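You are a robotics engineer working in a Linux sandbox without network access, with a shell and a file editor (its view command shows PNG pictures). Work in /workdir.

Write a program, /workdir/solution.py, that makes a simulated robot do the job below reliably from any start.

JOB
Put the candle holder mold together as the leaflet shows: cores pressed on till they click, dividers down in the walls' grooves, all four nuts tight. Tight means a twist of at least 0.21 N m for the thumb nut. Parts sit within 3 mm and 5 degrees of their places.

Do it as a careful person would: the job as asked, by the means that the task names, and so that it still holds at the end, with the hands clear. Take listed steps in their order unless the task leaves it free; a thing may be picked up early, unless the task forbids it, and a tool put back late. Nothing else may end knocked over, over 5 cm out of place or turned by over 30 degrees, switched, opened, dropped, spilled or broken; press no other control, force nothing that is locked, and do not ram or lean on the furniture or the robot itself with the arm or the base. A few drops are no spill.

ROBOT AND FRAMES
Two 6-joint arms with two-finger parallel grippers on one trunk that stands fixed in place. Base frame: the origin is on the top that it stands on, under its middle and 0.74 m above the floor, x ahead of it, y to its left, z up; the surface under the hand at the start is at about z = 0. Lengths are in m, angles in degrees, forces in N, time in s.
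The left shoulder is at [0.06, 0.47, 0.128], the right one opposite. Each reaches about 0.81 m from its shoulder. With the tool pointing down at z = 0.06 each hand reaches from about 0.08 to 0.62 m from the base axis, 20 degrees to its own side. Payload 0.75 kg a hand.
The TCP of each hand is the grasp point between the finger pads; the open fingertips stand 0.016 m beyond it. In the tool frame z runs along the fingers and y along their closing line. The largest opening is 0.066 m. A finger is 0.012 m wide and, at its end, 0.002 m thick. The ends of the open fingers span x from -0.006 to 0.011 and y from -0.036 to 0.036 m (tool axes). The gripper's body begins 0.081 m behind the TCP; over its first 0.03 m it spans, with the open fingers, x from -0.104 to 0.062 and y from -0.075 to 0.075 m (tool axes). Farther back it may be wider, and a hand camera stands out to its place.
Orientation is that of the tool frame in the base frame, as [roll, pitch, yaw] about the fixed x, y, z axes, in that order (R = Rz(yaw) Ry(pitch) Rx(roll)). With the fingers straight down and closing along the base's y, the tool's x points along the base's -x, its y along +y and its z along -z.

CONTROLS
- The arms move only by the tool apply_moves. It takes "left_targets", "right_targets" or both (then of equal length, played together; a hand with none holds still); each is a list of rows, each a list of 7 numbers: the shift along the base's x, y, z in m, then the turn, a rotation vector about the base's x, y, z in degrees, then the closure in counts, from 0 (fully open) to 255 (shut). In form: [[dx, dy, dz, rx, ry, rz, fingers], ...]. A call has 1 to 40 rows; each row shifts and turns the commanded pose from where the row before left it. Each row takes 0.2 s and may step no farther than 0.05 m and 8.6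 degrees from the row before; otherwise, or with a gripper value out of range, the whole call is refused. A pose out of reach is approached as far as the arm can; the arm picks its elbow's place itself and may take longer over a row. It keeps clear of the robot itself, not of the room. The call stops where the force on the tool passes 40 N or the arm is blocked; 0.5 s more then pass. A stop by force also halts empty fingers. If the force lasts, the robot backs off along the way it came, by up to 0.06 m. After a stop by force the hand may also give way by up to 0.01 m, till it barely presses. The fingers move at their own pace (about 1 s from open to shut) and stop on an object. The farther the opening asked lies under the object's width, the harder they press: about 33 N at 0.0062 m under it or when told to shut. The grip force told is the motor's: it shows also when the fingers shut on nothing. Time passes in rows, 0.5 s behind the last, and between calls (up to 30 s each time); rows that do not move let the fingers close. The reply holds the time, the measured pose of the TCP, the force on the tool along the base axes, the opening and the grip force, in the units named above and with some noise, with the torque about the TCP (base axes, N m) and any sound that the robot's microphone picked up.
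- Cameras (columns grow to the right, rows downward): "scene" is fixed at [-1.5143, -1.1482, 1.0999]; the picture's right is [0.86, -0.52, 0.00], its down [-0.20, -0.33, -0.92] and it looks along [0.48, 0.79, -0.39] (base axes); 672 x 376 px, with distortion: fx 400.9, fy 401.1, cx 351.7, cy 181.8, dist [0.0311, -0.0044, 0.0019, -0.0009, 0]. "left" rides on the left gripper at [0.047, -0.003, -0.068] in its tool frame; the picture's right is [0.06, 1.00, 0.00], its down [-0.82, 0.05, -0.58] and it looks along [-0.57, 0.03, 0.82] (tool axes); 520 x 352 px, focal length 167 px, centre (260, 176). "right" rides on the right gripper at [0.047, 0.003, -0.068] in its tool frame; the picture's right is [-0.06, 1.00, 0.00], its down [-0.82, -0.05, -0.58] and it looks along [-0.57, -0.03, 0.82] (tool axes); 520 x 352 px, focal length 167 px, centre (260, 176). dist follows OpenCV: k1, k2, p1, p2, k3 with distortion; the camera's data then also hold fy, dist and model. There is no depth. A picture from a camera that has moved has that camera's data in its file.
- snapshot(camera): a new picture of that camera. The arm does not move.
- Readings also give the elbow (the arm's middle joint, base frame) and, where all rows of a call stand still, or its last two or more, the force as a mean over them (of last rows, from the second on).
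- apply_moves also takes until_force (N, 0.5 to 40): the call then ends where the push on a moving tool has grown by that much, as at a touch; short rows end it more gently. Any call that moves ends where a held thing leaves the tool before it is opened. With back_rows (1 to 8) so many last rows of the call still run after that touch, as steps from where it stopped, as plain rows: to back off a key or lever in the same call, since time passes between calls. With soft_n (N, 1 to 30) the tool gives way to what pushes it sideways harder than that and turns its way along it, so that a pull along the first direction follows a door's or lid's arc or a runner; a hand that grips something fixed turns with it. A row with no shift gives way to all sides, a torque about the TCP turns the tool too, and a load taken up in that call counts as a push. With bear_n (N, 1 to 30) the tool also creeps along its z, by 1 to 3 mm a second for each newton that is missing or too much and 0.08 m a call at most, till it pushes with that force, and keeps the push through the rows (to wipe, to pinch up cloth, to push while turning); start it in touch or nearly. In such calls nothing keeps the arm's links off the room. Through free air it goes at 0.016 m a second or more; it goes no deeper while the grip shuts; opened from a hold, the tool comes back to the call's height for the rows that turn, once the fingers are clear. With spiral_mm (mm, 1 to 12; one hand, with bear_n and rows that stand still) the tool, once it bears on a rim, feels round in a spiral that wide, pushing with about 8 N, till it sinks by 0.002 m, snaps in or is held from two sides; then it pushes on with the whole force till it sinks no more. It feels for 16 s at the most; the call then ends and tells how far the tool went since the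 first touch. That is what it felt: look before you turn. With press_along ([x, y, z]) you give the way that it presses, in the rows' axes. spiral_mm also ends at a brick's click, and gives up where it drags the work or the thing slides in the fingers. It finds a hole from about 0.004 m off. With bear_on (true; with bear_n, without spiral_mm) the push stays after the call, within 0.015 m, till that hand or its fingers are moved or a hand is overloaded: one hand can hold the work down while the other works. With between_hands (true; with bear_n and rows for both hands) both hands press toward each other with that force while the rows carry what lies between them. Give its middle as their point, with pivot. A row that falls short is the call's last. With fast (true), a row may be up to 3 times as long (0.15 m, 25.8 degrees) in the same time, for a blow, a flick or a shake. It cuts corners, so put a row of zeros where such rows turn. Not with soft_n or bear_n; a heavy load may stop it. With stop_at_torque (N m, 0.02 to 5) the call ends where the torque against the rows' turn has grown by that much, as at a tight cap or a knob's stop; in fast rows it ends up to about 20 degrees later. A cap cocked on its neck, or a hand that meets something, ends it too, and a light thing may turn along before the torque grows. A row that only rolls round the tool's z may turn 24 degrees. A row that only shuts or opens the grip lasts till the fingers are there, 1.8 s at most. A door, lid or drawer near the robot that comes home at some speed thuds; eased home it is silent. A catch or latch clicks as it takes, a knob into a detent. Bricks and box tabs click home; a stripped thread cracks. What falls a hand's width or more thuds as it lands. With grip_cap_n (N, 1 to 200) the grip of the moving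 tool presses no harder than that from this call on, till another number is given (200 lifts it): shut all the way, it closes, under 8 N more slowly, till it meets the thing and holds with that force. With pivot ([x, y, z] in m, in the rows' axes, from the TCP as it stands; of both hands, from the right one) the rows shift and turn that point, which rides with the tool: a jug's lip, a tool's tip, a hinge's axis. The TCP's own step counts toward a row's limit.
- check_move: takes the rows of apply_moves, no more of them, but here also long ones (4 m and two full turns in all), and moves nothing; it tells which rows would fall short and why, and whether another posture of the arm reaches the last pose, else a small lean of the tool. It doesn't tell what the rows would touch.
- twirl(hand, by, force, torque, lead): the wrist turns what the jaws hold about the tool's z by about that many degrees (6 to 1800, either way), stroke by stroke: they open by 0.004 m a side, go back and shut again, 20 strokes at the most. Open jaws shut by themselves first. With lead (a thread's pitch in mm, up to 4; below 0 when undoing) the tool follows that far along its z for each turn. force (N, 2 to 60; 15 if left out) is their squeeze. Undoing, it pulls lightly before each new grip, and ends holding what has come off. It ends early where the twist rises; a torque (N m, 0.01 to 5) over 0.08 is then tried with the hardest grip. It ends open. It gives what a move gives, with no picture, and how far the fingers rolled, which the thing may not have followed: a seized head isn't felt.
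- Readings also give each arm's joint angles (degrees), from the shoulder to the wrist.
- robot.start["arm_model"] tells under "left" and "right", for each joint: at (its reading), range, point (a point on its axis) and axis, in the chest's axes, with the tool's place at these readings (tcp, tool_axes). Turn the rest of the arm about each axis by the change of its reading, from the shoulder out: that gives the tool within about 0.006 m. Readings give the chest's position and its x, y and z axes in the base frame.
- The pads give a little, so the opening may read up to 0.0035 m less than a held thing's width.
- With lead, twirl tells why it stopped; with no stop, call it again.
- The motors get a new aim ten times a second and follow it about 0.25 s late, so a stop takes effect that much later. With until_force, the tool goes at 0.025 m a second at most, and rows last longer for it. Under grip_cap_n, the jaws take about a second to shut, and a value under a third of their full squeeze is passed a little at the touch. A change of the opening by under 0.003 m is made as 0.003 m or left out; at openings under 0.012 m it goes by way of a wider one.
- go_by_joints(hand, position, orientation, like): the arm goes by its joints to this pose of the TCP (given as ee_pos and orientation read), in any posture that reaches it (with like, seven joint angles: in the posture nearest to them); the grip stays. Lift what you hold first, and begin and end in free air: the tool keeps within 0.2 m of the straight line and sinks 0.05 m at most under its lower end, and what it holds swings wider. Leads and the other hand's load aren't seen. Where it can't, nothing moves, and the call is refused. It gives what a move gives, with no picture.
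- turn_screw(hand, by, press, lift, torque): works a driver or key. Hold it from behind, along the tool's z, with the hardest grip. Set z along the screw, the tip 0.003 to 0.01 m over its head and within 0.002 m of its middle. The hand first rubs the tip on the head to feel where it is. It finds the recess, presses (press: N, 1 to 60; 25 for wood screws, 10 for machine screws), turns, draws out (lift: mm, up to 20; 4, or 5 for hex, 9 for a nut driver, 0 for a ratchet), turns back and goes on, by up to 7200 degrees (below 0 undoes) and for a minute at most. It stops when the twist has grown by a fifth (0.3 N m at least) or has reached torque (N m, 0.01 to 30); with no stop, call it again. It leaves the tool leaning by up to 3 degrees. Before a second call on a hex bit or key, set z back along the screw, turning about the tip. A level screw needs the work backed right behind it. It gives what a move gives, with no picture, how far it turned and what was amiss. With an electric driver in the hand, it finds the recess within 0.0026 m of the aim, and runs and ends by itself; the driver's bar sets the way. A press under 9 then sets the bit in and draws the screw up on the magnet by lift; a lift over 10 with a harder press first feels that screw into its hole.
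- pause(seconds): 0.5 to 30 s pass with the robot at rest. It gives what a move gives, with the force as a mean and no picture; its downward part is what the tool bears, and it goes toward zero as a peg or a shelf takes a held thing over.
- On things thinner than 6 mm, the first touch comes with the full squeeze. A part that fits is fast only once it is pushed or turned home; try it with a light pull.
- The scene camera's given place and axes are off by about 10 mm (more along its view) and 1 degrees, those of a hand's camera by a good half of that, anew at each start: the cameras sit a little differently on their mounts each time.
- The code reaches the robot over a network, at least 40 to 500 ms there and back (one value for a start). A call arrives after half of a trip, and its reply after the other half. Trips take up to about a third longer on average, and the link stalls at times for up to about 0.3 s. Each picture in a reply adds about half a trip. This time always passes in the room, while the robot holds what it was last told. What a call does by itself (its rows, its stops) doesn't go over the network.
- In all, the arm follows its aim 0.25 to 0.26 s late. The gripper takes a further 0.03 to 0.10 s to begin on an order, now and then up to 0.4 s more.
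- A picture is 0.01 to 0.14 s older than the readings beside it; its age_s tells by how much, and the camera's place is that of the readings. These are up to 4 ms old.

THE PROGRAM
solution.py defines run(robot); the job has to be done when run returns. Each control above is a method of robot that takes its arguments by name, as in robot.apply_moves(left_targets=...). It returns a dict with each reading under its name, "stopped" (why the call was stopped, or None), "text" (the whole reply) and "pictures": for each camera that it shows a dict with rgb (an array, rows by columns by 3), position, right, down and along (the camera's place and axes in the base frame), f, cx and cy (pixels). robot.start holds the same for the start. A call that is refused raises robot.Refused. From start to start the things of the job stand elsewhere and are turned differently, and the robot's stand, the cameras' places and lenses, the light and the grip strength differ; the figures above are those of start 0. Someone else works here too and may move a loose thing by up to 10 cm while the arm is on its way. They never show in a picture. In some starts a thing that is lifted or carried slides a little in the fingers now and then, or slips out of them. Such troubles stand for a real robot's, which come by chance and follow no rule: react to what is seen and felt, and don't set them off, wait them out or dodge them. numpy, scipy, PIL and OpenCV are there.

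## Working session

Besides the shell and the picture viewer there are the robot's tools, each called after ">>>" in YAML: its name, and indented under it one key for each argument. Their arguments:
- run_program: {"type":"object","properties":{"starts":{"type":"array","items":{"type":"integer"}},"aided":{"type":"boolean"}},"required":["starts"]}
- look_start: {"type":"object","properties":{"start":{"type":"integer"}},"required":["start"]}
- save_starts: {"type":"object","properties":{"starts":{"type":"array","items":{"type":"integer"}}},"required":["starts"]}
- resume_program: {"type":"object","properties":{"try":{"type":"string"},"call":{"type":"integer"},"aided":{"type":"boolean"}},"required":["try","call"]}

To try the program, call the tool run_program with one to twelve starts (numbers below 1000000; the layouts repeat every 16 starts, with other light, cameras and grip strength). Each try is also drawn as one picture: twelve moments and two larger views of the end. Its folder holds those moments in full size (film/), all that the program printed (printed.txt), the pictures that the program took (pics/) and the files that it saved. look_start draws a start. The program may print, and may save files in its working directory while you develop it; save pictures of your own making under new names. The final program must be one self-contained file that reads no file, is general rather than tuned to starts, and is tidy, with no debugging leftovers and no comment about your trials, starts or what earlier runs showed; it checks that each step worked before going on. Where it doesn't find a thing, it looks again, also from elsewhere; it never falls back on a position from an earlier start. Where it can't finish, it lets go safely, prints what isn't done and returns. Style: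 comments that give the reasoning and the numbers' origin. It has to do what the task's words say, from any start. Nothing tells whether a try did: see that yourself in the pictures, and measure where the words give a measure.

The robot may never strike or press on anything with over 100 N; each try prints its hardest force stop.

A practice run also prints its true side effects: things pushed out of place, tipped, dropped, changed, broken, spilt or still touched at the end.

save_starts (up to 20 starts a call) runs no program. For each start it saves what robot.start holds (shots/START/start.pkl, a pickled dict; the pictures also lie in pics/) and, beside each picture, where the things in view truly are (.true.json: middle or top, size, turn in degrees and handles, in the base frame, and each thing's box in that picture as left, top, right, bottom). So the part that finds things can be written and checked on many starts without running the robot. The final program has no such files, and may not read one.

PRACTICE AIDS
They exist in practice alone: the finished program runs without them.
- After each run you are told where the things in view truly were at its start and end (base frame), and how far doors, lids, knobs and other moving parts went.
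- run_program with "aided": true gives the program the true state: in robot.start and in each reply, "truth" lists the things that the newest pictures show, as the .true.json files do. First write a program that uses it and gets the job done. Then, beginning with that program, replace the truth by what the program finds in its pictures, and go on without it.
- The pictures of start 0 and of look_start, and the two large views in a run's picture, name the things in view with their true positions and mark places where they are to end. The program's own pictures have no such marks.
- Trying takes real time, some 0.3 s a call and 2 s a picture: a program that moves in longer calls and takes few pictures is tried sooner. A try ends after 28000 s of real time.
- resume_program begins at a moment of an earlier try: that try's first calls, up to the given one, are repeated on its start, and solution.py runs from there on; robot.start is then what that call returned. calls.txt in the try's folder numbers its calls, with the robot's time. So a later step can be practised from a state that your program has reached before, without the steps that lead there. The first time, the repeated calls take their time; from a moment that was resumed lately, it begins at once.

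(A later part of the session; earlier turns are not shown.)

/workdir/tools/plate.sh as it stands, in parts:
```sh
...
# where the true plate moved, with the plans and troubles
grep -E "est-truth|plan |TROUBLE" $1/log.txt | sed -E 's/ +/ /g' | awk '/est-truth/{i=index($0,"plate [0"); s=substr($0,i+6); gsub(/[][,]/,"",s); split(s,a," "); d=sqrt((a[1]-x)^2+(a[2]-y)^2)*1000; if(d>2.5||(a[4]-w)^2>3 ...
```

View /workdir/tmp/a.png

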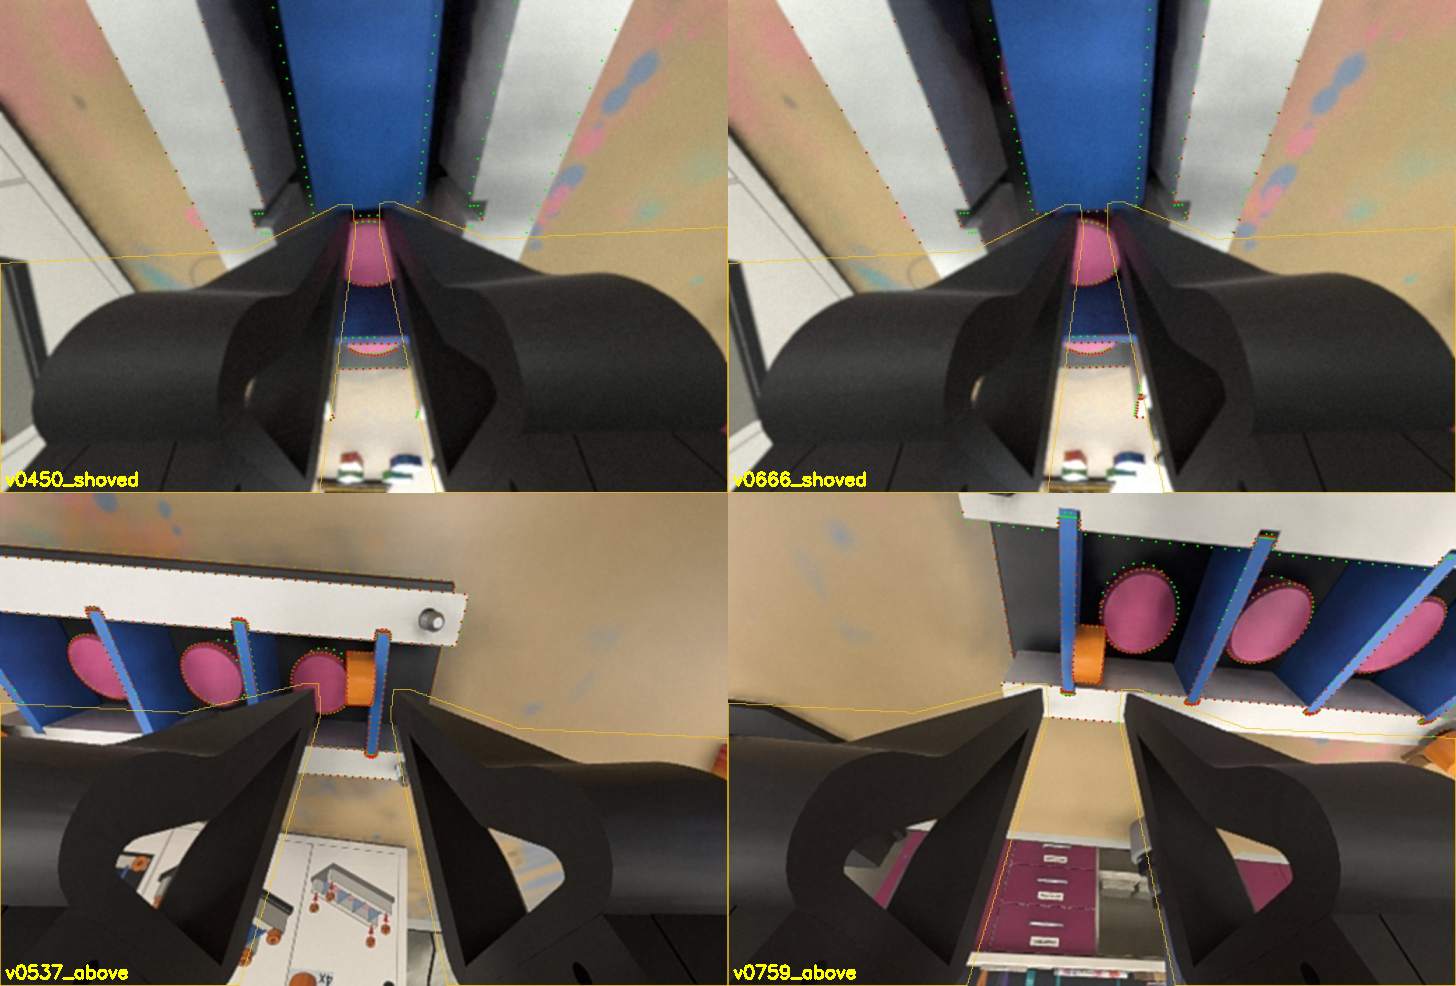

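```bash
cd /workdir && for s in 79 84 85 87 80 1082; do echo "$s: $(grep -E " check " runs/030_start$s/log.txt | sed -E 's/.*check ([a-z])[a-z]* .*\] ([0-9]+\/[0-9]+) sd.*\] ?(BAD)?/\1 \2\3/' | tr '\n' ' ' | cut -c1-260)"; done; python3 - <<'EOF'
import glob,re,numpy as np
S={}
for f in glob.glob('/workdir/runs/02[078]_*/log.txt'):
    for m in re.finditer(r'check (\w+) .*\] (\d+)/(\d+) sd',open(f).read()): S.setdefault(m.group(1),[]).append(int(m.group(2))/max(1,int(m.group(3))))
for k,v in S.items(): print(k,len(v),np.percentile(v,[0,1,5,50]).round(2))
EOF
grep -h -B0 " press " runs/030_start80/log.txt | head -5 | cut -c1-120; grep -E "TROUBLE" runs/030_start85/log.txt | cut -c1-140 | tail -8; grep -B3 "TROUBLE the mold" runs/030_start80/log.txt runs/030_start87/log.txt | cut -c1-150
```

```text
79: c 56/56 
84: c 48/48 c 56/56 c 51/52 
85: c 56/56 c 53/53 c 48/48 w 107/107 w 104/104 d 56/58 d 44/57 d 41/57 d 56/56 d 56/56 n 32/55BAD n 31/54BAD n 31/54BAD n 44/53 n 38/55 n 36/54 n 49/54 
87: c 53/56 c 54/56 c 54/57 w 96/99 w 110/117 d 56/57 d 58/58 d 55/58 d 46/55 d 56/58 n 42/54 n 44/54 n 41/50 n 48/48 
80: c 55/55 c 54/55 c 51/52 w 81/93 w 83/88 d 57/58 d 57/58 d 57/58 d 58/58 n 51/55 n 45/54 n 45/52 n 48/48 
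1082: c 57/57 c 55/57 c 48/48 w 109/110 w 105/107 d 57/58 d 58/58 d 56/58 d 56/58 n 42/55 n 41/55 n 41/55 n 44/55 
core 72 [0.91 0.92 0.96 1.  ]
wall 54 [0.97 0.98 0.99 1.  ]
divider 91 [0.82 0.87 0.91 0.98]
nut 92 [0.75 0.77 0.78 0.9 ]
[63]   press 6 (array([ 0., -0.]), np.float64(0.00208875624563222)) [-1.   0.4  6.6]
[64]   press 10 (array([ 0., -0.]), np.float64(0.001989534751902368)) [-1.  -0.9  9.4]
[65]   press 14 (array([ 0., -0.]), np.float64(0.001884083353758715)) [-0.9 -0.1 17.6]
--
[66]   press 18 (array([0., 0.]), np.float64(0.00039181994661844494)) [-0.3 -1.  20.6]
[293] TROUBLE the divider has not stayed in its place
[438] TROUBLE the nut has not stayed in its place
[504] TROUBLE the nut has not stayed in its place
[570] TROUBLE the nut has not stayed in its place
[629] TROUBLE no nut is in sight that a hand could bring to its place
[715] TROUBLE the right arm stopped: stopped in row 40 (right hand): the held thing left the tool; the commanded pose is now the measured on
[815] TROUBLE the left arm stopped: stopped in row 25 (left hand): the held thing left the tool; the commanded pose is now the measured one
[1103] TROUBLE no nut is in sight that a hand could bring to its place
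runs/030_start80/log.txt-[517]    turned False False False [0.04, 0.03, 0.07] -159 left tcp [133.56  94.02  78.29]  F [ 1.6 -0.6  0.1] op 27.5 t 1067.
runs/030_start80/log.txt-[521]     locate plate [ 1.24 -0.41  1.17] [-0.3   0.21 -0.36] 76/135 sd [0.1  0.15 0.19] BAD
runs/030_start80/log.txt-[521]     locate plate [ 1.24 -0.39  1.19] [-0.3   0.23 -0.37] 76/135 sd [0.1  0.15 0.19] BAD
runs/030_start80/log.txt:[521] TROUBLE the mold is not where it was
--
runs/030_start87/log.txt-[710]    turned False False False [-0.12, -0.12, 0.04] -157 left tcp [336.79  91.73  80.29]  F [ 2.  -5.   1.5] op 14.1 t 166
runs/030_start87/log.txt-[714]     locate plate [ 5.21  2.25 -0.38] [ 0.01 -0.01  2.24] 18/64 sd [0.24 0.39 0.61] BAD
runs/030_start87/log.txt-[714]     locate plate [ 1.84 11.8  -0.07] [ 0.04 -0.05 -4.19] 9/59 sd [0.26 0.4  0.62] BAD
runs/030_start87/log.txt:[714] TROUBLE the mold is not where it was
```

```bash
cd /workdir; cat tools/build.sh; wc -l src/*.py final.py; cat solution.py; cat src/h_job.py
```

```text
#!/bin/sh
# lib/core.py: with dev lines; final.py: without
cd /workdir && cat src/[a-z]_*.py > lib/core.py && grep -v '# DEV$' lib/core.py > final.py && cat lib/hooks.py >> lib/core.py
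   149 src/a_geometry.py
   239 src/b_parts.py
   398 src/c_vision.py
   168 src/d_arm.py
   116 src/e_survey.py
   186 src/f_plan.py
   180 src/g_bench.py
   572 src/h_job.py
  1969 final.py
  3977 total
import sys, os; sys.path.insert(0,'/workdir/lib')
import core, slip, drops
def job(R):
    n=slip.number()
    if n in (84,85): slip.overexpose('right',2.2)
    if n in (79,87): slip.overexpose('left',2.2)
    if n in (88,89,90,91): slip.job_with(dict(divider=.7,wall=.7,core=.3,nut=.3),rows=(5,25),limit=2)(R)
    else: core.run(R)
def run(robot): core.dev_run(robot,job)


# ------------------------------------------------------------------------- the job

# The height above its seat at which a part first meets its pin, studs or grooves,
ENTRY = {"core": PIN_TOP - PLATE_TOP, "wall": STUD_TOP - PLATE_TOP, "divider": SIZE["wall"][2],
         "nut": STUD_TOP - WALL_TOP}
# how far off it may be and still go in, and how far from its middle it is guided.
CAPTURE = {"core": 0.0011, "wall": 0.002, "divider": 0.0008, "nut": 0.002}
GUIDED_AT = {"core": 0.0, "wall": STUD_X, "divider": SIZE["divider"][0] / 2, "nut": 0.0}
NUT_START = 0.008   # above its seat, where a nut rests on the first turn of the thread
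HANDOVER = (0.29, 0.0, 0.2)   # in easy reach of both arms, and well above the mold
FULL_GRIP = 200   # N; this lifts the cap
# The twist to be read at a tight nut: the 0.21 N m asked, 0.05 N m of friction in the wrist,
# and twice the reading's noise.
TIGHT = 0.32


class HoleSearch:
    """Where an opening may truly be, around where it is seen, given the places that missed it."""

    def __init__(self, capture):
        self.places = np.mgrid[-16:17, -16:17].reshape(2, -1).T * 0.00025
        self.capture = capture
        self.belief = np.exp(-0.5 * np.sum(self.places ** 2, axis=1) / (0.7 * capture) ** 2)

    def hit(self, place):
        """The chance that a part coming down at this place goes in, for each place of the opening."""
        distance = np.linalg.norm(self.places - place, axis=-1)
        return 0.6 / (1 + (distance / self.capture) ** 4)

    def missed(self, place):
        self.belief *= 1 - self.hit(place)

    def best(self):
        return self.places[np.argmax(self.hit(self.places[:, None]) @ self.belief)]


class Hold:
    """A part in a hand, from picking it up to letting it go."""

    def __init__(self, bench, arm, part, grip):
        self.bench, self.arm, self.part, self.grip = bench, arm, part, grip
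        self.held = inverse(grip)   # the part in the tool frame

    def goal(self, pose):
        return pose @ inverse(self.held)

    def follow(self):
        self.part.put(self.arm.tool @ self.held)

    def holds(self):
        """Whether the fingers are shut on the part's width; the pads give a little."""
        return self.arm.closure == 255 and -0.004 < self.arm.opening - self.part.size[1] < 0.0015

    def inspect(self, room):
        """Open the fingers for the part, and look at it from close by."""
        self.arm.set_opening(self.part.size[1] + 2 * room)
        view = self.arm.look()
        # Half of the edges will do, as something of its own colour may lie behind it.
        found = self.bench.locate(view, self.part, share=0.45).good(share=0.45)
        keep(self.bench, view, 'above')  # DEV
        if not found:
            raise Trouble(f"the {self.part.kind} is not where it was")
        return view

    def pick_up(self, room):
        """Take the part from above.  Tells False if it turns out to lie the other way up."""
        part = self.part
        self.bench.travel(self.arm, self.goal(raised(part.pose, 0.045)))
        view = self.inspect(room)
        # A core's socket is at least 0.6 darker than its face; shadows are under 0.1.
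        if part.kind == "core" and part.round and part.flipped != (darkness(part, [view], [(0, 0)]) > 0.35):
            part.flipped = not part.flipped
            log('FLIPPED core', part.flipped)  # DEV
            return False
        self.take(UP)
        return True

    def take(self, back):
        """Come to the part from the side `back`, and shut."""
        arm, part = self.arm, self.part
        goal = self.goal(part.pose)
        arm.move(upright(*0.02 * back) @ goal)
        arm.move(goal, step=0.008, touching=part.lying)
        state(arm, 'at', goal)  # DEV
        if np.linalg.norm(arm.error(goal)) > 0.002:
            arm.move(goal, touching=part.lying)
            state(arm, 'again', goal)  # DEV
        if np.linalg.norm(arm.error(goal)) > 0.005:
            raise Trouble(f"something is in the way of the fingers at the {part.kind}")
        self.held = inverse(arm.tool) @ part.pose
        arm.set_opening(0, grip_cap_n=FULL_GRIP)
        state(arm, 'shut', goal)  # DEV
        if not self.holds():
            raise Trouble(f"the fingers did not close on the {part.kind}")
        self.follow()

    def hand_over(self):
        """Pass the part to the other hand, a quarter turn nearer to upright; returns the new Hold.

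        One hand cannot roll a part that far, as its body would meet the table.  So each of the
        two tilts by half of the quarter turn, toward its own side."""
        bench, giver, part = self.bench, self.arm, self.part
        taker = next(arm for arm in bench.arms if arm is not giver)
        place = upright(*HANDOVER, 0 if taker.side == "left" else math.pi) @ frame(turn([45 * DEG, 0, 0]))
        # On a round part the two hands' fingers cross: one pair has the faces, the other the rim.
        cross = upright(0, 0, 0, 90 * DEG * part.round)
        bench.travel(giver, self.goal(place @ cross), part)
        view = self.look()
        keep(bench, view, 'offer', part)  # DEV
        on_side = frame(turn([-90 * DEG, 0, 0]), part.size * [0, -0.5, 0.5])
        rolled = Part(part.kind, part.pose @ inverse(cross) @ on_side, lying=part.flipped)
        rolled.floor = None
        grips = [grip_pose(rolled, flip + 90 * DEG * rolled.round, lean, along)
                 for _, flip, lean, along in shared_grips([taker], rolled) if along * self.grip[0, 3] <= 0]
        grip = min(grips, key=lambda grip: abs(taker.joints_for(rolled.pose @ grip)[5]))
        hold, leaver, index = Hold(bench, taker, rolled, grip), taker, bench.loose.index(part)
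        try:
            bench.loose[index] = rolled
            taker.move(*(hold.goal(rolled.pose) @ upright(0, 0, -back) for back in (0.15, 0.045)))
            hold.inspect(0.012)
            hold.take(-taker.tool[:3, 2])
            leaver, bench.busy = giver, taker
        finally:
            bench.loose[index] = rolled if leaver is giver else part
            leaver.set_opening(leaver.opening + 2 * LEAVING)
            leaver.move(leaver.tool @ upright(0, 0, -0.04), step=0.01)
            leaver.move(leaver.tool @ upright(0, 0, -0.1), park_pose(leaver))
        return hold

    def look(self):
        """Measure how the part lies in the fingers.  It can slide and pivot between the pads only."""
        view, part = self.arm.look(), self.part
        slip = step_between(np.eye(4), self.held @ self.grip) * [1, 0, 1, 0, 1, 0]
        held = nudge(np.eye(4), slip) @ inverse(self.grip)
        # Its weight and the work push it up or down.  A round part is more apt to shift sideways,
        # and a long one to pivot.
        down = view.tool[2, :3] * [-1, 0, -1]
        shift, swing = (0.002, 1.5 * DEG) if part.kind in ROUND else (0.0007, 3 * DEG)
        covariance = np.diag(np.square([shift, 0.0003, shift, 0.3 * DEG, swing, 0.3 * DEG]))
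        covariance[:3, :3] += 0.003 ** 2 * np.outer(down, down)
        lever = adjoint(inverse(held) @ upright(*PAD))

        def fit_from(slid, pivot):
            guess = view.tool @ frame(turn([0, pivot * DEG, 0]), PAD + slid * down) @ upright(*-PAD) @ held
            return Fit(part, [view], guess, lever @ covariance @ lever.T, (8, 4, 3, 2), self.bench.parts)
        fit, share = fit_from(0, 0), 0.6
        if not fit.good(share=share):
            # It may have slid or pivoted far, but to believe that takes a better match.
            fits = [fit_from(slid, pivot) for slid in (0, 0.005, 0.01) for pivot in (0, -15, 15)]
            fit, share = max(fits, key=lambda fit: fit.matched * fit.share), 0.7
        log_fit('inhand', part, view.tool @ self.held, fit)  # DEV
        if fit.good(share=share):
            self.held = inverse(view.tool) @ fit.pose
        self.follow()
        return view

    def let_go(self):
        arm = self.arm
        arm.press(0)
        self.follow()
        arm.set_opening(self.part.size[1] + 2 * LEAVING)
        arm.move(aloft(arm.tool, hand_points(arm.opening)), step=0.012)

    def set_down(self, place):
        """Stand the part on the table, and see that it stays standing."""
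        bench, arm, part = self.bench, self.arm, self.part
        bench.travel(arm, self.goal(raised(place, 0.025)), part)
        view = self.look()
        keep(bench, view, 'spot')  # DEV
        arm.move(self.goal(raised(place, -0.001)), step=0.004, touching=True)
        arm.press(5, self.held[:3, 3])
        self.follow()
        state(arm, 'down', self.goal(place))  # DEV
        if part.pose[2, 3] > 0.005:
            raise Trouble(f"something lies where the {part.kind} was to stand")
        self.let_go()
        part.floor, view = 0.0, arm.look()
        if not bench.locate(view, part).good():
            raise Trouble(f"the {part.kind} does not stand where it was put")
        if part.kind == "wall" and not part.lying:
            face_grooves(part, [view])

    def put_aside(self):
        """Set the part down on the free spot that suits the present grip best."""
        part, obstacles = self.part, self.bench.obstacles(self.part, clutter=True)
        hand, load = hand_points(part.size[1] + 2 * COMING), carry(self.held, part.points())
        spots = [spot @ upright(0, 0, 0, spin) for spot in free_spots(part, obstacles)
                 for spin in part.spins()]
        costs = [stance_cost(self.arm, self.goal(spot), hand, load, obstacles) + gap(spot, part.pose)
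                 + obstacles.crowding(carry(spot, part.points()), 0.04) for spot in spots]
        if min(costs, default=math.inf) == math.inf:
            raise Trouble(f"there is no room to put the {part.kind} down")
        self.set_down(spots[np.argmin(costs)])

    def aim(self, seat, shift=0.001):
        """Measure the part and the mold in one picture; returns the part's place over its seat."""
        bench = self.bench
        view = self.look()
        fit = bench.locate(view, bench.plate, shift)
        if self.part.kind == "divider":
            bench.locate(view, bench.plate, 0.0005, bench.fitted("wall"))
        keep(bench, view, 'aim', self.part)  # DEV
        if fit.expected > 60 and fit.share < 0.3:
            raise Trouble("the mold is not where it was")
        return self.over(seat)

    def over(self, seat):
        """The part's level offset from its seat, and the height of its higher end."""
        self.follow()
        reach = GUIDED_AT[self.part.kind]
        ends = carry(inverse(self.bench.plate.pose @ seat) @ self.part.pose, [(reach, 0, 0), (-reach, 0, 0)])
        return ends[:, :2].mean(axis=0), ends[:, 2].max()

    def seat_goal(self, seat, offset, height):
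        return self.goal(self.bench.plate.pose @ seat @ upright(*offset, height))

    def enter(self, seat):
        """Bring the part onto its pin, studs or grooves; where it lands on a rim, lift and try beside."""
        bench, arm, kind = self.bench, self.arm, self.part.kind
        entry, search = ENTRY[kind], HoleSearch(CAPTURE[kind])
        bench.travel(arm, self.seat_goal(seat, (0, 0), TRAVEL_HEIGHT - seat[2, 3]), self.part)
        self.aim(seat, 0.004)
        # Coming in from the side keeps the first joint sliding; it would stick on a small correction.
        outward = self.part.pose[:3, 3] - arm.shoulder
        aside = upright(*np.cross(UP, outward) / np.linalg.norm(outward) * 0.005)
        misses = np.zeros(2)
        for attempt in range(10):
            # One miss may be chance or a skid on the rim; what keeps coming back is the arm's habit.
            offset = search.best()
            aim = offset - misses / (attempt + 1.5)
            arm.move(aside @ self.seat_goal(seat, aim, entry + 0.014), step=0.012)
            self.aim(seat)
            arm.move(self.seat_goal(seat, aim, entry + 0.007), self.seat_goal(seat, aim, entry - 0.007),
                     step=0.003, touching=True)
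            log('  landed', kind, attempt, 'aim', aim * 1e3, 'at', self.over(seat)[0] * 1e3, round((self.over(seat)[1] - entry) * 1e3, 1))  # DEV
            landed, height = self.aim(seat)
            log('  seen', landed * 1e3, round((height - entry) * 1e3, 1))  # DEV
            if height < entry - (0.002 if kind == "nut" else 0.003) and self.go_home(seat):
                return
            search.missed(offset)
            misses += np.clip(landed - aim, -0.004, 0.004)
            arm.move(self.seat_goal(seat, self.over(seat)[0], entry + 0.006), step=0.004, touching=True)
        raise Trouble(f"the {kind} does not go into its place")

    def go_home(self, seat):
        """Take a part that has entered all the way down; tells whether it got there."""
        arm, kind, middle = self.arm, self.part.kind, self.held[:3, 3]
        if kind == "nut":
            for force in (6, 10, 14):   # the stud's cone has to push the arm aside against its friction
                arm.press(force, middle)
                log('  nut at', force, self.over(seat))  # DEV
                if self.over(seat)[1] < ENTRY[kind] - 0.005:
                    return True
            return False
        if kind == "core":
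            snaps = arm.snaps
            for force in range(6, 35, 4):   # it clicks at about 17 N, and friction takes up to 10 N
                arm.press(force, middle)
                log('  press', force, self.over(seat), arm.force)  # DEV
                if arm.snaps > snaps:
                    return True
            arm.press(0)
            return False
        # Walls and dividers slide freely once both ends are in: go on for as long as they follow.
        height = self.over(seat)[1]
        while height > 0.005:
            below = max(height - 0.02, -0.001)
            arm.move(self.seat_goal(seat, self.over(seat)[0], below), step=0.004, touching=True)
            before, height = height, self.aim(seat)[1]
            log('  sunk', round(height * 1e3, 1), self.over(seat)[0] * 1e3, arm.force)  # DEV
            if height > before - 0.004:
                break
        if height > 0.012:
            return False
        arm.press(8 if height < 0.005 else 14, middle)   # this squares it if only one end is down
        return True

    def fit(self, seat):
        """Put the part in its seat, let go, and see that it sits there; tells whether it does."""
        bench, part = self.bench, self.part
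        self.enter(seat)
        self.let_go()
        view = self.arm.look()
        mold_seen = bench.locate(view, bench.plate, 0.002).good()

        def fit_from(guess):
            return Fit(part, [view], guess, spread(0.002, 0.003, 1.5 * DEG, 1 * DEG), (6, 3, 2), bench.parts)
        if part.kind == "nut":
            # Upside down it looks the same, but finds no thread and slides down to the wall.
            fit = fit_from(bench.plate.pose @ seat)
            if fit.good() and step_between(bench.plate.pose @ seat, fit.pose)[2] < NUT_START / 3:
                part.pose, part.floor, part.flipped = fit.pose, None, True
                log('FLIPPED nut')  # DEV
                return False
            seat = raised(seat, NUT_START)
        fit = fit_from(part.pose)
        log_fit('check', part, bench.plate.pose @ seat, fit)  # DEV
        keep(bench, view, 'done', part)  # DEV
        # Its place is held to about 1 mm by pin, studs or grooves, so a part is either in or well out.
        off = np.abs(step_between(bench.plate.pose @ seat, fit.pose)[:3]).max()
        if mold_seen and not (fit.good() and off < 0.0045):
            raise Trouble(f"the {part.kind} has not stayed in its place")
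        part.seat = seat
        bench.loose.remove(part)
        bench.plate.riders.append(part)
        bench.plate.put(bench.plate.pose)
        return True


class Wrench:
    """A hand that turns a nut down its stud, stroke by stroke, with its last joint."""

    def __init__(self, bench, nut):
        self.bench, self.nut = bench, nut
        self.opening = nut.size[1] + 2 * COMING
        obstacles, hand = bench.obstacles(nut), hand_points(self.opening)
        sweeps = []
        for arm in bench.arms:
            rolls = np.arange(-160, 161, 10) * DEG
            free = [stance_cost(arm, self.tool_at(arm, roll, 0), hand, hand, obstacles) < math.inf
                    and obstacles.gaps(carry(self.tool_at(arm, roll, 0), HAND_BODY)).min() > 0.012
                    for roll in rolls]
            for first in range(len(rolls)):
                count = (free[first:] + [False]).index(False)
                if count > 3:
                    span = rolls[[first, first + count - 1]]
                    reach = np.linalg.norm(arm.wrist(self.tool_at(arm, 0, 0)))
                    sweeps.append((min(span[1] - span[0], 240 * DEG) - 5 * reach, arm, span))
        if not sweeps:
            raise Trouble("no hand has room to turn the nut")
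        _, self.arm, span = max(sweeps, key=lambda sweep: sweep[0])
        self.start, self.end = span[::self.arm.sense]   # clockwise, seen from above
        log('wrench', self.arm.side, self.start / DEG, self.end / DEG)  # DEV

    def tool_at(self, arm, roll, height):
        """The upright tool on a nut that is this far above its seat, with the last joint at `roll`."""
        place = carry(self.bench.plate.pose, [*self.nut.seat[:2, 3], WALL_TOP + height + TIP_Z + 0.005])
        toward = place - arm.shoulder
        return tool_pose(place, math.atan2(toward[1], toward[0]) - arm.sense * roll)

    def roll(self, to, step, **options):
        arm = self.arm
        change = np.r_[0, 0, 0, 0, 0, to - arm.offsets[5] - arm.rest[5]]
        count = math.ceil(abs(change[5]) / step)
        arm.drive([arm.rest + change * (i + 1) / count for i in range(count)], **options)

    def look(self, shift):
        """Measure the mold, and how far above its seat the nut still is."""
        bench, nut = self.bench, self.nut
        view = self.arm.look()
        if not any(bench.locate(view, bench.plate, doubt).good() for doubt in (shift, 0.015)):
            raise Trouble("the mold is not where it was")
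        fit = Fit(nut, [view], nut.pose, spread(0.001, 0.002, 0.3 * DEG, 0.1 * DEG), (5, 3, 2), bench.parts)
        log_fit('nut', nut, bench.plate.pose @ upright(*nut.seat[:2, 3], WALL_TOP), fit)  # DEV
        keep(bench, view, 'nut', nut)  # DEV
        if not fit.good(share=0.5):
            rim = carry(inverse(view.camera) @ nut.pose, ring(nut.size * UP, 0.009, 12, "nut")[:, :3])
            column, row = np.clip(view.project(rim), 0, np.array(view.fingers.shape[::-1]) - 1).astype(int).T
            if not colour_mask(view, "nut")[row, column].any():
                bench.plate.riders.remove(nut)
                bench.lost.append(nut)
            raise Trouble("the nut does not sit on its stud")
        nut.seat[2, 3] = (inverse(bench.plate.pose) @ fit.pose)[2, 3]
        bench.plate.put(bench.plate.pose)
        return nut.seat[2, 3] - WALL_TOP

    def grip(self, height, force, shift=0.0):
        """Come down on the nut and shut; tells whether the pads hold it, clear of the wall."""
        arm = self.arm
        goal = self.tool_at(arm, self.start, np.clip(height - 0.0015, 0, 0.008)) @ upright(-shift, 0)
        arm.move(goal, step=0.004)
        for _ in range(2):
            if np.linalg.norm(arm.error(goal)) > 0.002:
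                arm.move(raised(goal, 0.01), step=0.008)
                arm.move(goal, step=0.004)
        arm.set_opening(0, grip_cap_n=force)
        state(arm, 'gripped', goal)  # DEV
        tip = carry(inverse(self.bench.plate.pose) @ arm.tool, [0, 0, TIP_Z])
        return abs(arm.opening - self.nut.size[1]) < 0.0015 and tip[2] > WALL_TOP + 0.0015

    def rise(self):
        """Let go, and swing back for the next stroke well above the wall."""
        arm = self.arm
        arm.set_opening(self.opening)
        arm.move(upright(0, 0, self.tool_at(arm, 0, 0.019)[2, 3] - arm.tool[2, 3]) @ arm.tool, step=0.008)
        self.roll(self.start, 22 * DEG)

    def run_down(self):
        """Quick strokes with a light grip, which slips before it could harm the thread."""
        arm, lowest, idle = self.arm, math.inf, 0
        while idle < 6:
            height = self.look(0.003)
            lowest, idle = (height, 0) if height < lowest - 0.0005 else (lowest, idle + 1)
            met = False
            if self.grip(height, 10):
                arm.press(4 if height > 0.006 else 1)   # the thread catches under a light push
                self.roll(self.end, (15 if height > 0.0025 else 5) * DEG, stop_at_torque=0.1)
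                met = arm.reply["stopped"]
            state(arm, f'turned False {bool(met)} False {arm.reply[arm.side + "_ft_torque"]} {arm.joints[5] / DEG:.0f}')  # DEV
            self.rise()
            if met and self.look(0.003) < 0.0015:
                return
        if lowest > 0.0015:
            raise Trouble("the nut does not run down its thread")

    def pull_tight(self):
        """Short strokes with the full grip, until two of them have met the twist of a tight nut.

        The pads slip over the nut's twelve corners soon after that, so no stroke can strip the
        thread.  They bite best with their middle, which lies 3 mm beside the wrist's axis."""
        arm, proofs = self.arm, 0
        for _ in range(8):
            self.look(0.006)
            twists = [0.0]
            if self.grip(0, FULL_GRIP, 0.003):
                for angle in np.arange(9, 37, 9) * DEG:
                    self.roll(self.start + arm.sense * angle, 4.5 * DEG)
                    twists.append(arm.reply[arm.side + "_ft_torque"][2])
            log('  twists', [round(t, 2) for t in twists])  # DEV
            self.rise()
            proofs += max(twists) >= TIGHT
            if proofs == 2 and self.look(0.006) < 0.0015:
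                return
        raise Trouble("the nut does not get tight")

    def tighten(self):
        bench, arm = self.bench, self.arm
        bench.travel(arm, self.tool_at(arm, self.start, 0.025))
        arm.set_opening(self.opening)
        self.run_down()
        self.pull_tight()
        self.nut.tight = True


class Job:
    """Takes the leaflet's steps in order, and starts a step afresh when it has gone wrong."""

    def __init__(self, robot):
        self.bench, self.hold = Bench(robot), None
        self.setbacks = 0   # since the last part went into its place

    def free_seats(self, kind):
        fitted = self.bench.fitted(kind) if self.bench.plate else []
        return [seat for seat in SEATS[kind] if all(gap(seat, part.seat) > 0.01 for part in fitted)]

    def slack_nuts(self):
        return [nut for nut in self.bench.fitted("nut") if not nut.tight] if self.bench.plate else []

    def to_do(self):
        return [kind for kind in SEATS if self.free_seats(kind)]

    def transfers(self, part, room, wary):
        """The ways to take a part to a free seat or, if it is upturned, to the other hand.

        Unless `wary`, the hand may brush other fallen parts."""
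        bench, whim = self.bench, max(self.setbacks - 1, 0)
        brushed = [other for other in bench.loose if other.floor is None and not wary]
        obstacles = bench.obstacles(part, *brushed, clutter=wary)
        grips = all_grips(bench.arms, part)
        source = stances(grips, part, part.pose, room, obstacles, whim)
        if not source:
            return []
        if part.upturned:
            return [Transfer(part, source, dict.fromkeys(shared_grips(bench.arms, part), (0.0, 0.0)), part.pose)]
        seats = self.free_seats(part.kind)
        if part.kind == "divider" and self.setbacks < 3:
            # Going from the near end on, none is carried along an open channel that it could fall into.
            seats = [min(seats, key=lambda seat: gap(bench.plate.pose @ seat, part.pose))]
        return [Transfer(part, source, stances(grips, part, bench.plate.pose @ seat, LEAVING, obstacles, whim), seat)
                for seat in seats]

    def plan(self, parts, room, wary):
        """The easiest of the parts' transfers, or else one to a spot from where that gets easy.

        Returns it, and whether it is the direct one."""
        transfers = [transfer for part in parts for transfer in self.transfers(part, room, wary)]
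        # A fallen part goes first, as it may lie in the way of the others.
        transfers = [transfer for transfer in transfers if transfer.part.floor is None] or transfers
        if not transfers:
            return None, False
        best = direct = min(transfers, key=lambda transfer: transfer.cost)
        cost, relay = direct.cost, 3.0   # what setting down and taking up again is worth in awkwardness
        if cost > 2 * relay:
            whole = min(transfers, key=lambda each: least_cost(each.source) + least_cost(each.target))
            part, obstacles = whole.part, self.bench.obstacles(whole.part, clutter=True)
            grips = [grip for table in (whole.source, whole.target) for grip in sorted(table, key=table.get)[:8]]
            for spot in free_spots(part, obstacles):
                there = stances(grips, part, spot, COMING, obstacles)
                first, second = Transfer(part, whole.source, there, spot), Transfer(part, there, whole.target, spot)
                if first.cost + second.cost + relay < cost:
                    best, cost = first, first.cost + second.cost + relay
        log('plan', best.part.kind, best.arm.side, 'direct' if best is direct else 'relay', round(cost, 1), 'from', best.part.pose[:2, 3] * 1e3, 'to', best.place[:2, 3] * 1e3, 'lean', round(math.asin(best.grip[0, 2]) / DEG), 'room', room) if cost < math.inf else 0  # DEV
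        return (best if cost < math.inf else None), best is direct

    def bring(self, kind):
        """Take a part of this kind to its seat, or one stage toward it; tells which."""
        bench = self.bench
        parts = [part for part in bench.loose if part.kind == kind]
        parts = [part for part in parts if bench.on_mold(part)] or parts   # or it would be built in
        for room, wary in ((COMING, True), (0.004, False)):
            transfer, direct = self.plan(parts, room, wary)
            if transfer:
                break
            # Where the fingers have no room, or have failed with little, the part needs more.
            if (not wary or self.setbacks > 2) and any(bench.shove(part) for part in parts):
                bench.take_stock()
                return False
        else:
            raise Trouble(f"no {kind} is in sight that a hand could bring to its place")
        part, seated = transfer.part, False
        part.put(part.pose @ upright(0, 0, 0, transfer.spin))
        self.hold = Hold(bench, transfer.arm, part, transfer.grip)
        if self.hold.pick_up(room):
            if not direct:
                self.hold.set_down(transfer.place)
            elif part.upturned:
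                while self.hold.part.upturned:
                    log('plan', kind, self.hold.arm.side, 'handover', room)  # DEV
                    self.hold = self.hold.hand_over()
                self.hold.put_aside()
            else:
                seated = self.hold.fit(transfer.place)
        self.hold = None
        return seated

    def free_hands(self):
        """Put down what is held, open the fingers and park the arms."""
        hold, self.hold = self.hold, None
        if hold and hold.arm.closure == 255:
            hold.follow()
            if hold.holds():
                with contextlib.suppress(Trouble):
                    hold.put_aside()
        arm = self.bench.busy
        if arm and arm.closure == 255:
            arm.set_opening(arm.opening + 2 * LEAVING)
        self.bench.park()

    def run(self):
        bench, trouble, stages = self.bench, None, 0
        while (self.to_do() or self.slack_nuts()) and self.setbacks < 7 and stages < 7:
            try:
                if not bench.plate:
                    bench.calibrate()
                elif trouble:
                    self.free_hands()
                    bench.take_stock()
                trouble = None
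                if self.slack_nuts():
                    Wrench(bench, self.slack_nuts()[0]).tighten()
                elif not self.bring(self.to_do()[0]):
                    stages += 1
                    continue
                self.setbacks = stages = 0
            except Trouble as setback:
                log('TROUBLE', setback)  # DEV
                trouble, self.setbacks = setback, self.setbacks + 1
        with contextlib.suppress(Trouble):
            self.free_hands()
        self.report(trouble)

    def report(self, trouble):
        left = [f"{len(self.free_seats(kind))} {kind}(s) not fitted" for kind in self.to_do()]
        left += ["a nut not tight" for _ in self.slack_nuts()]
        print(f"Not done: {', '.join(left)}.  Last trouble: {trouble}." if left else
              "The mold is together, and all four nuts are tight.")


def run(robot):
    Job(robot).run()
```

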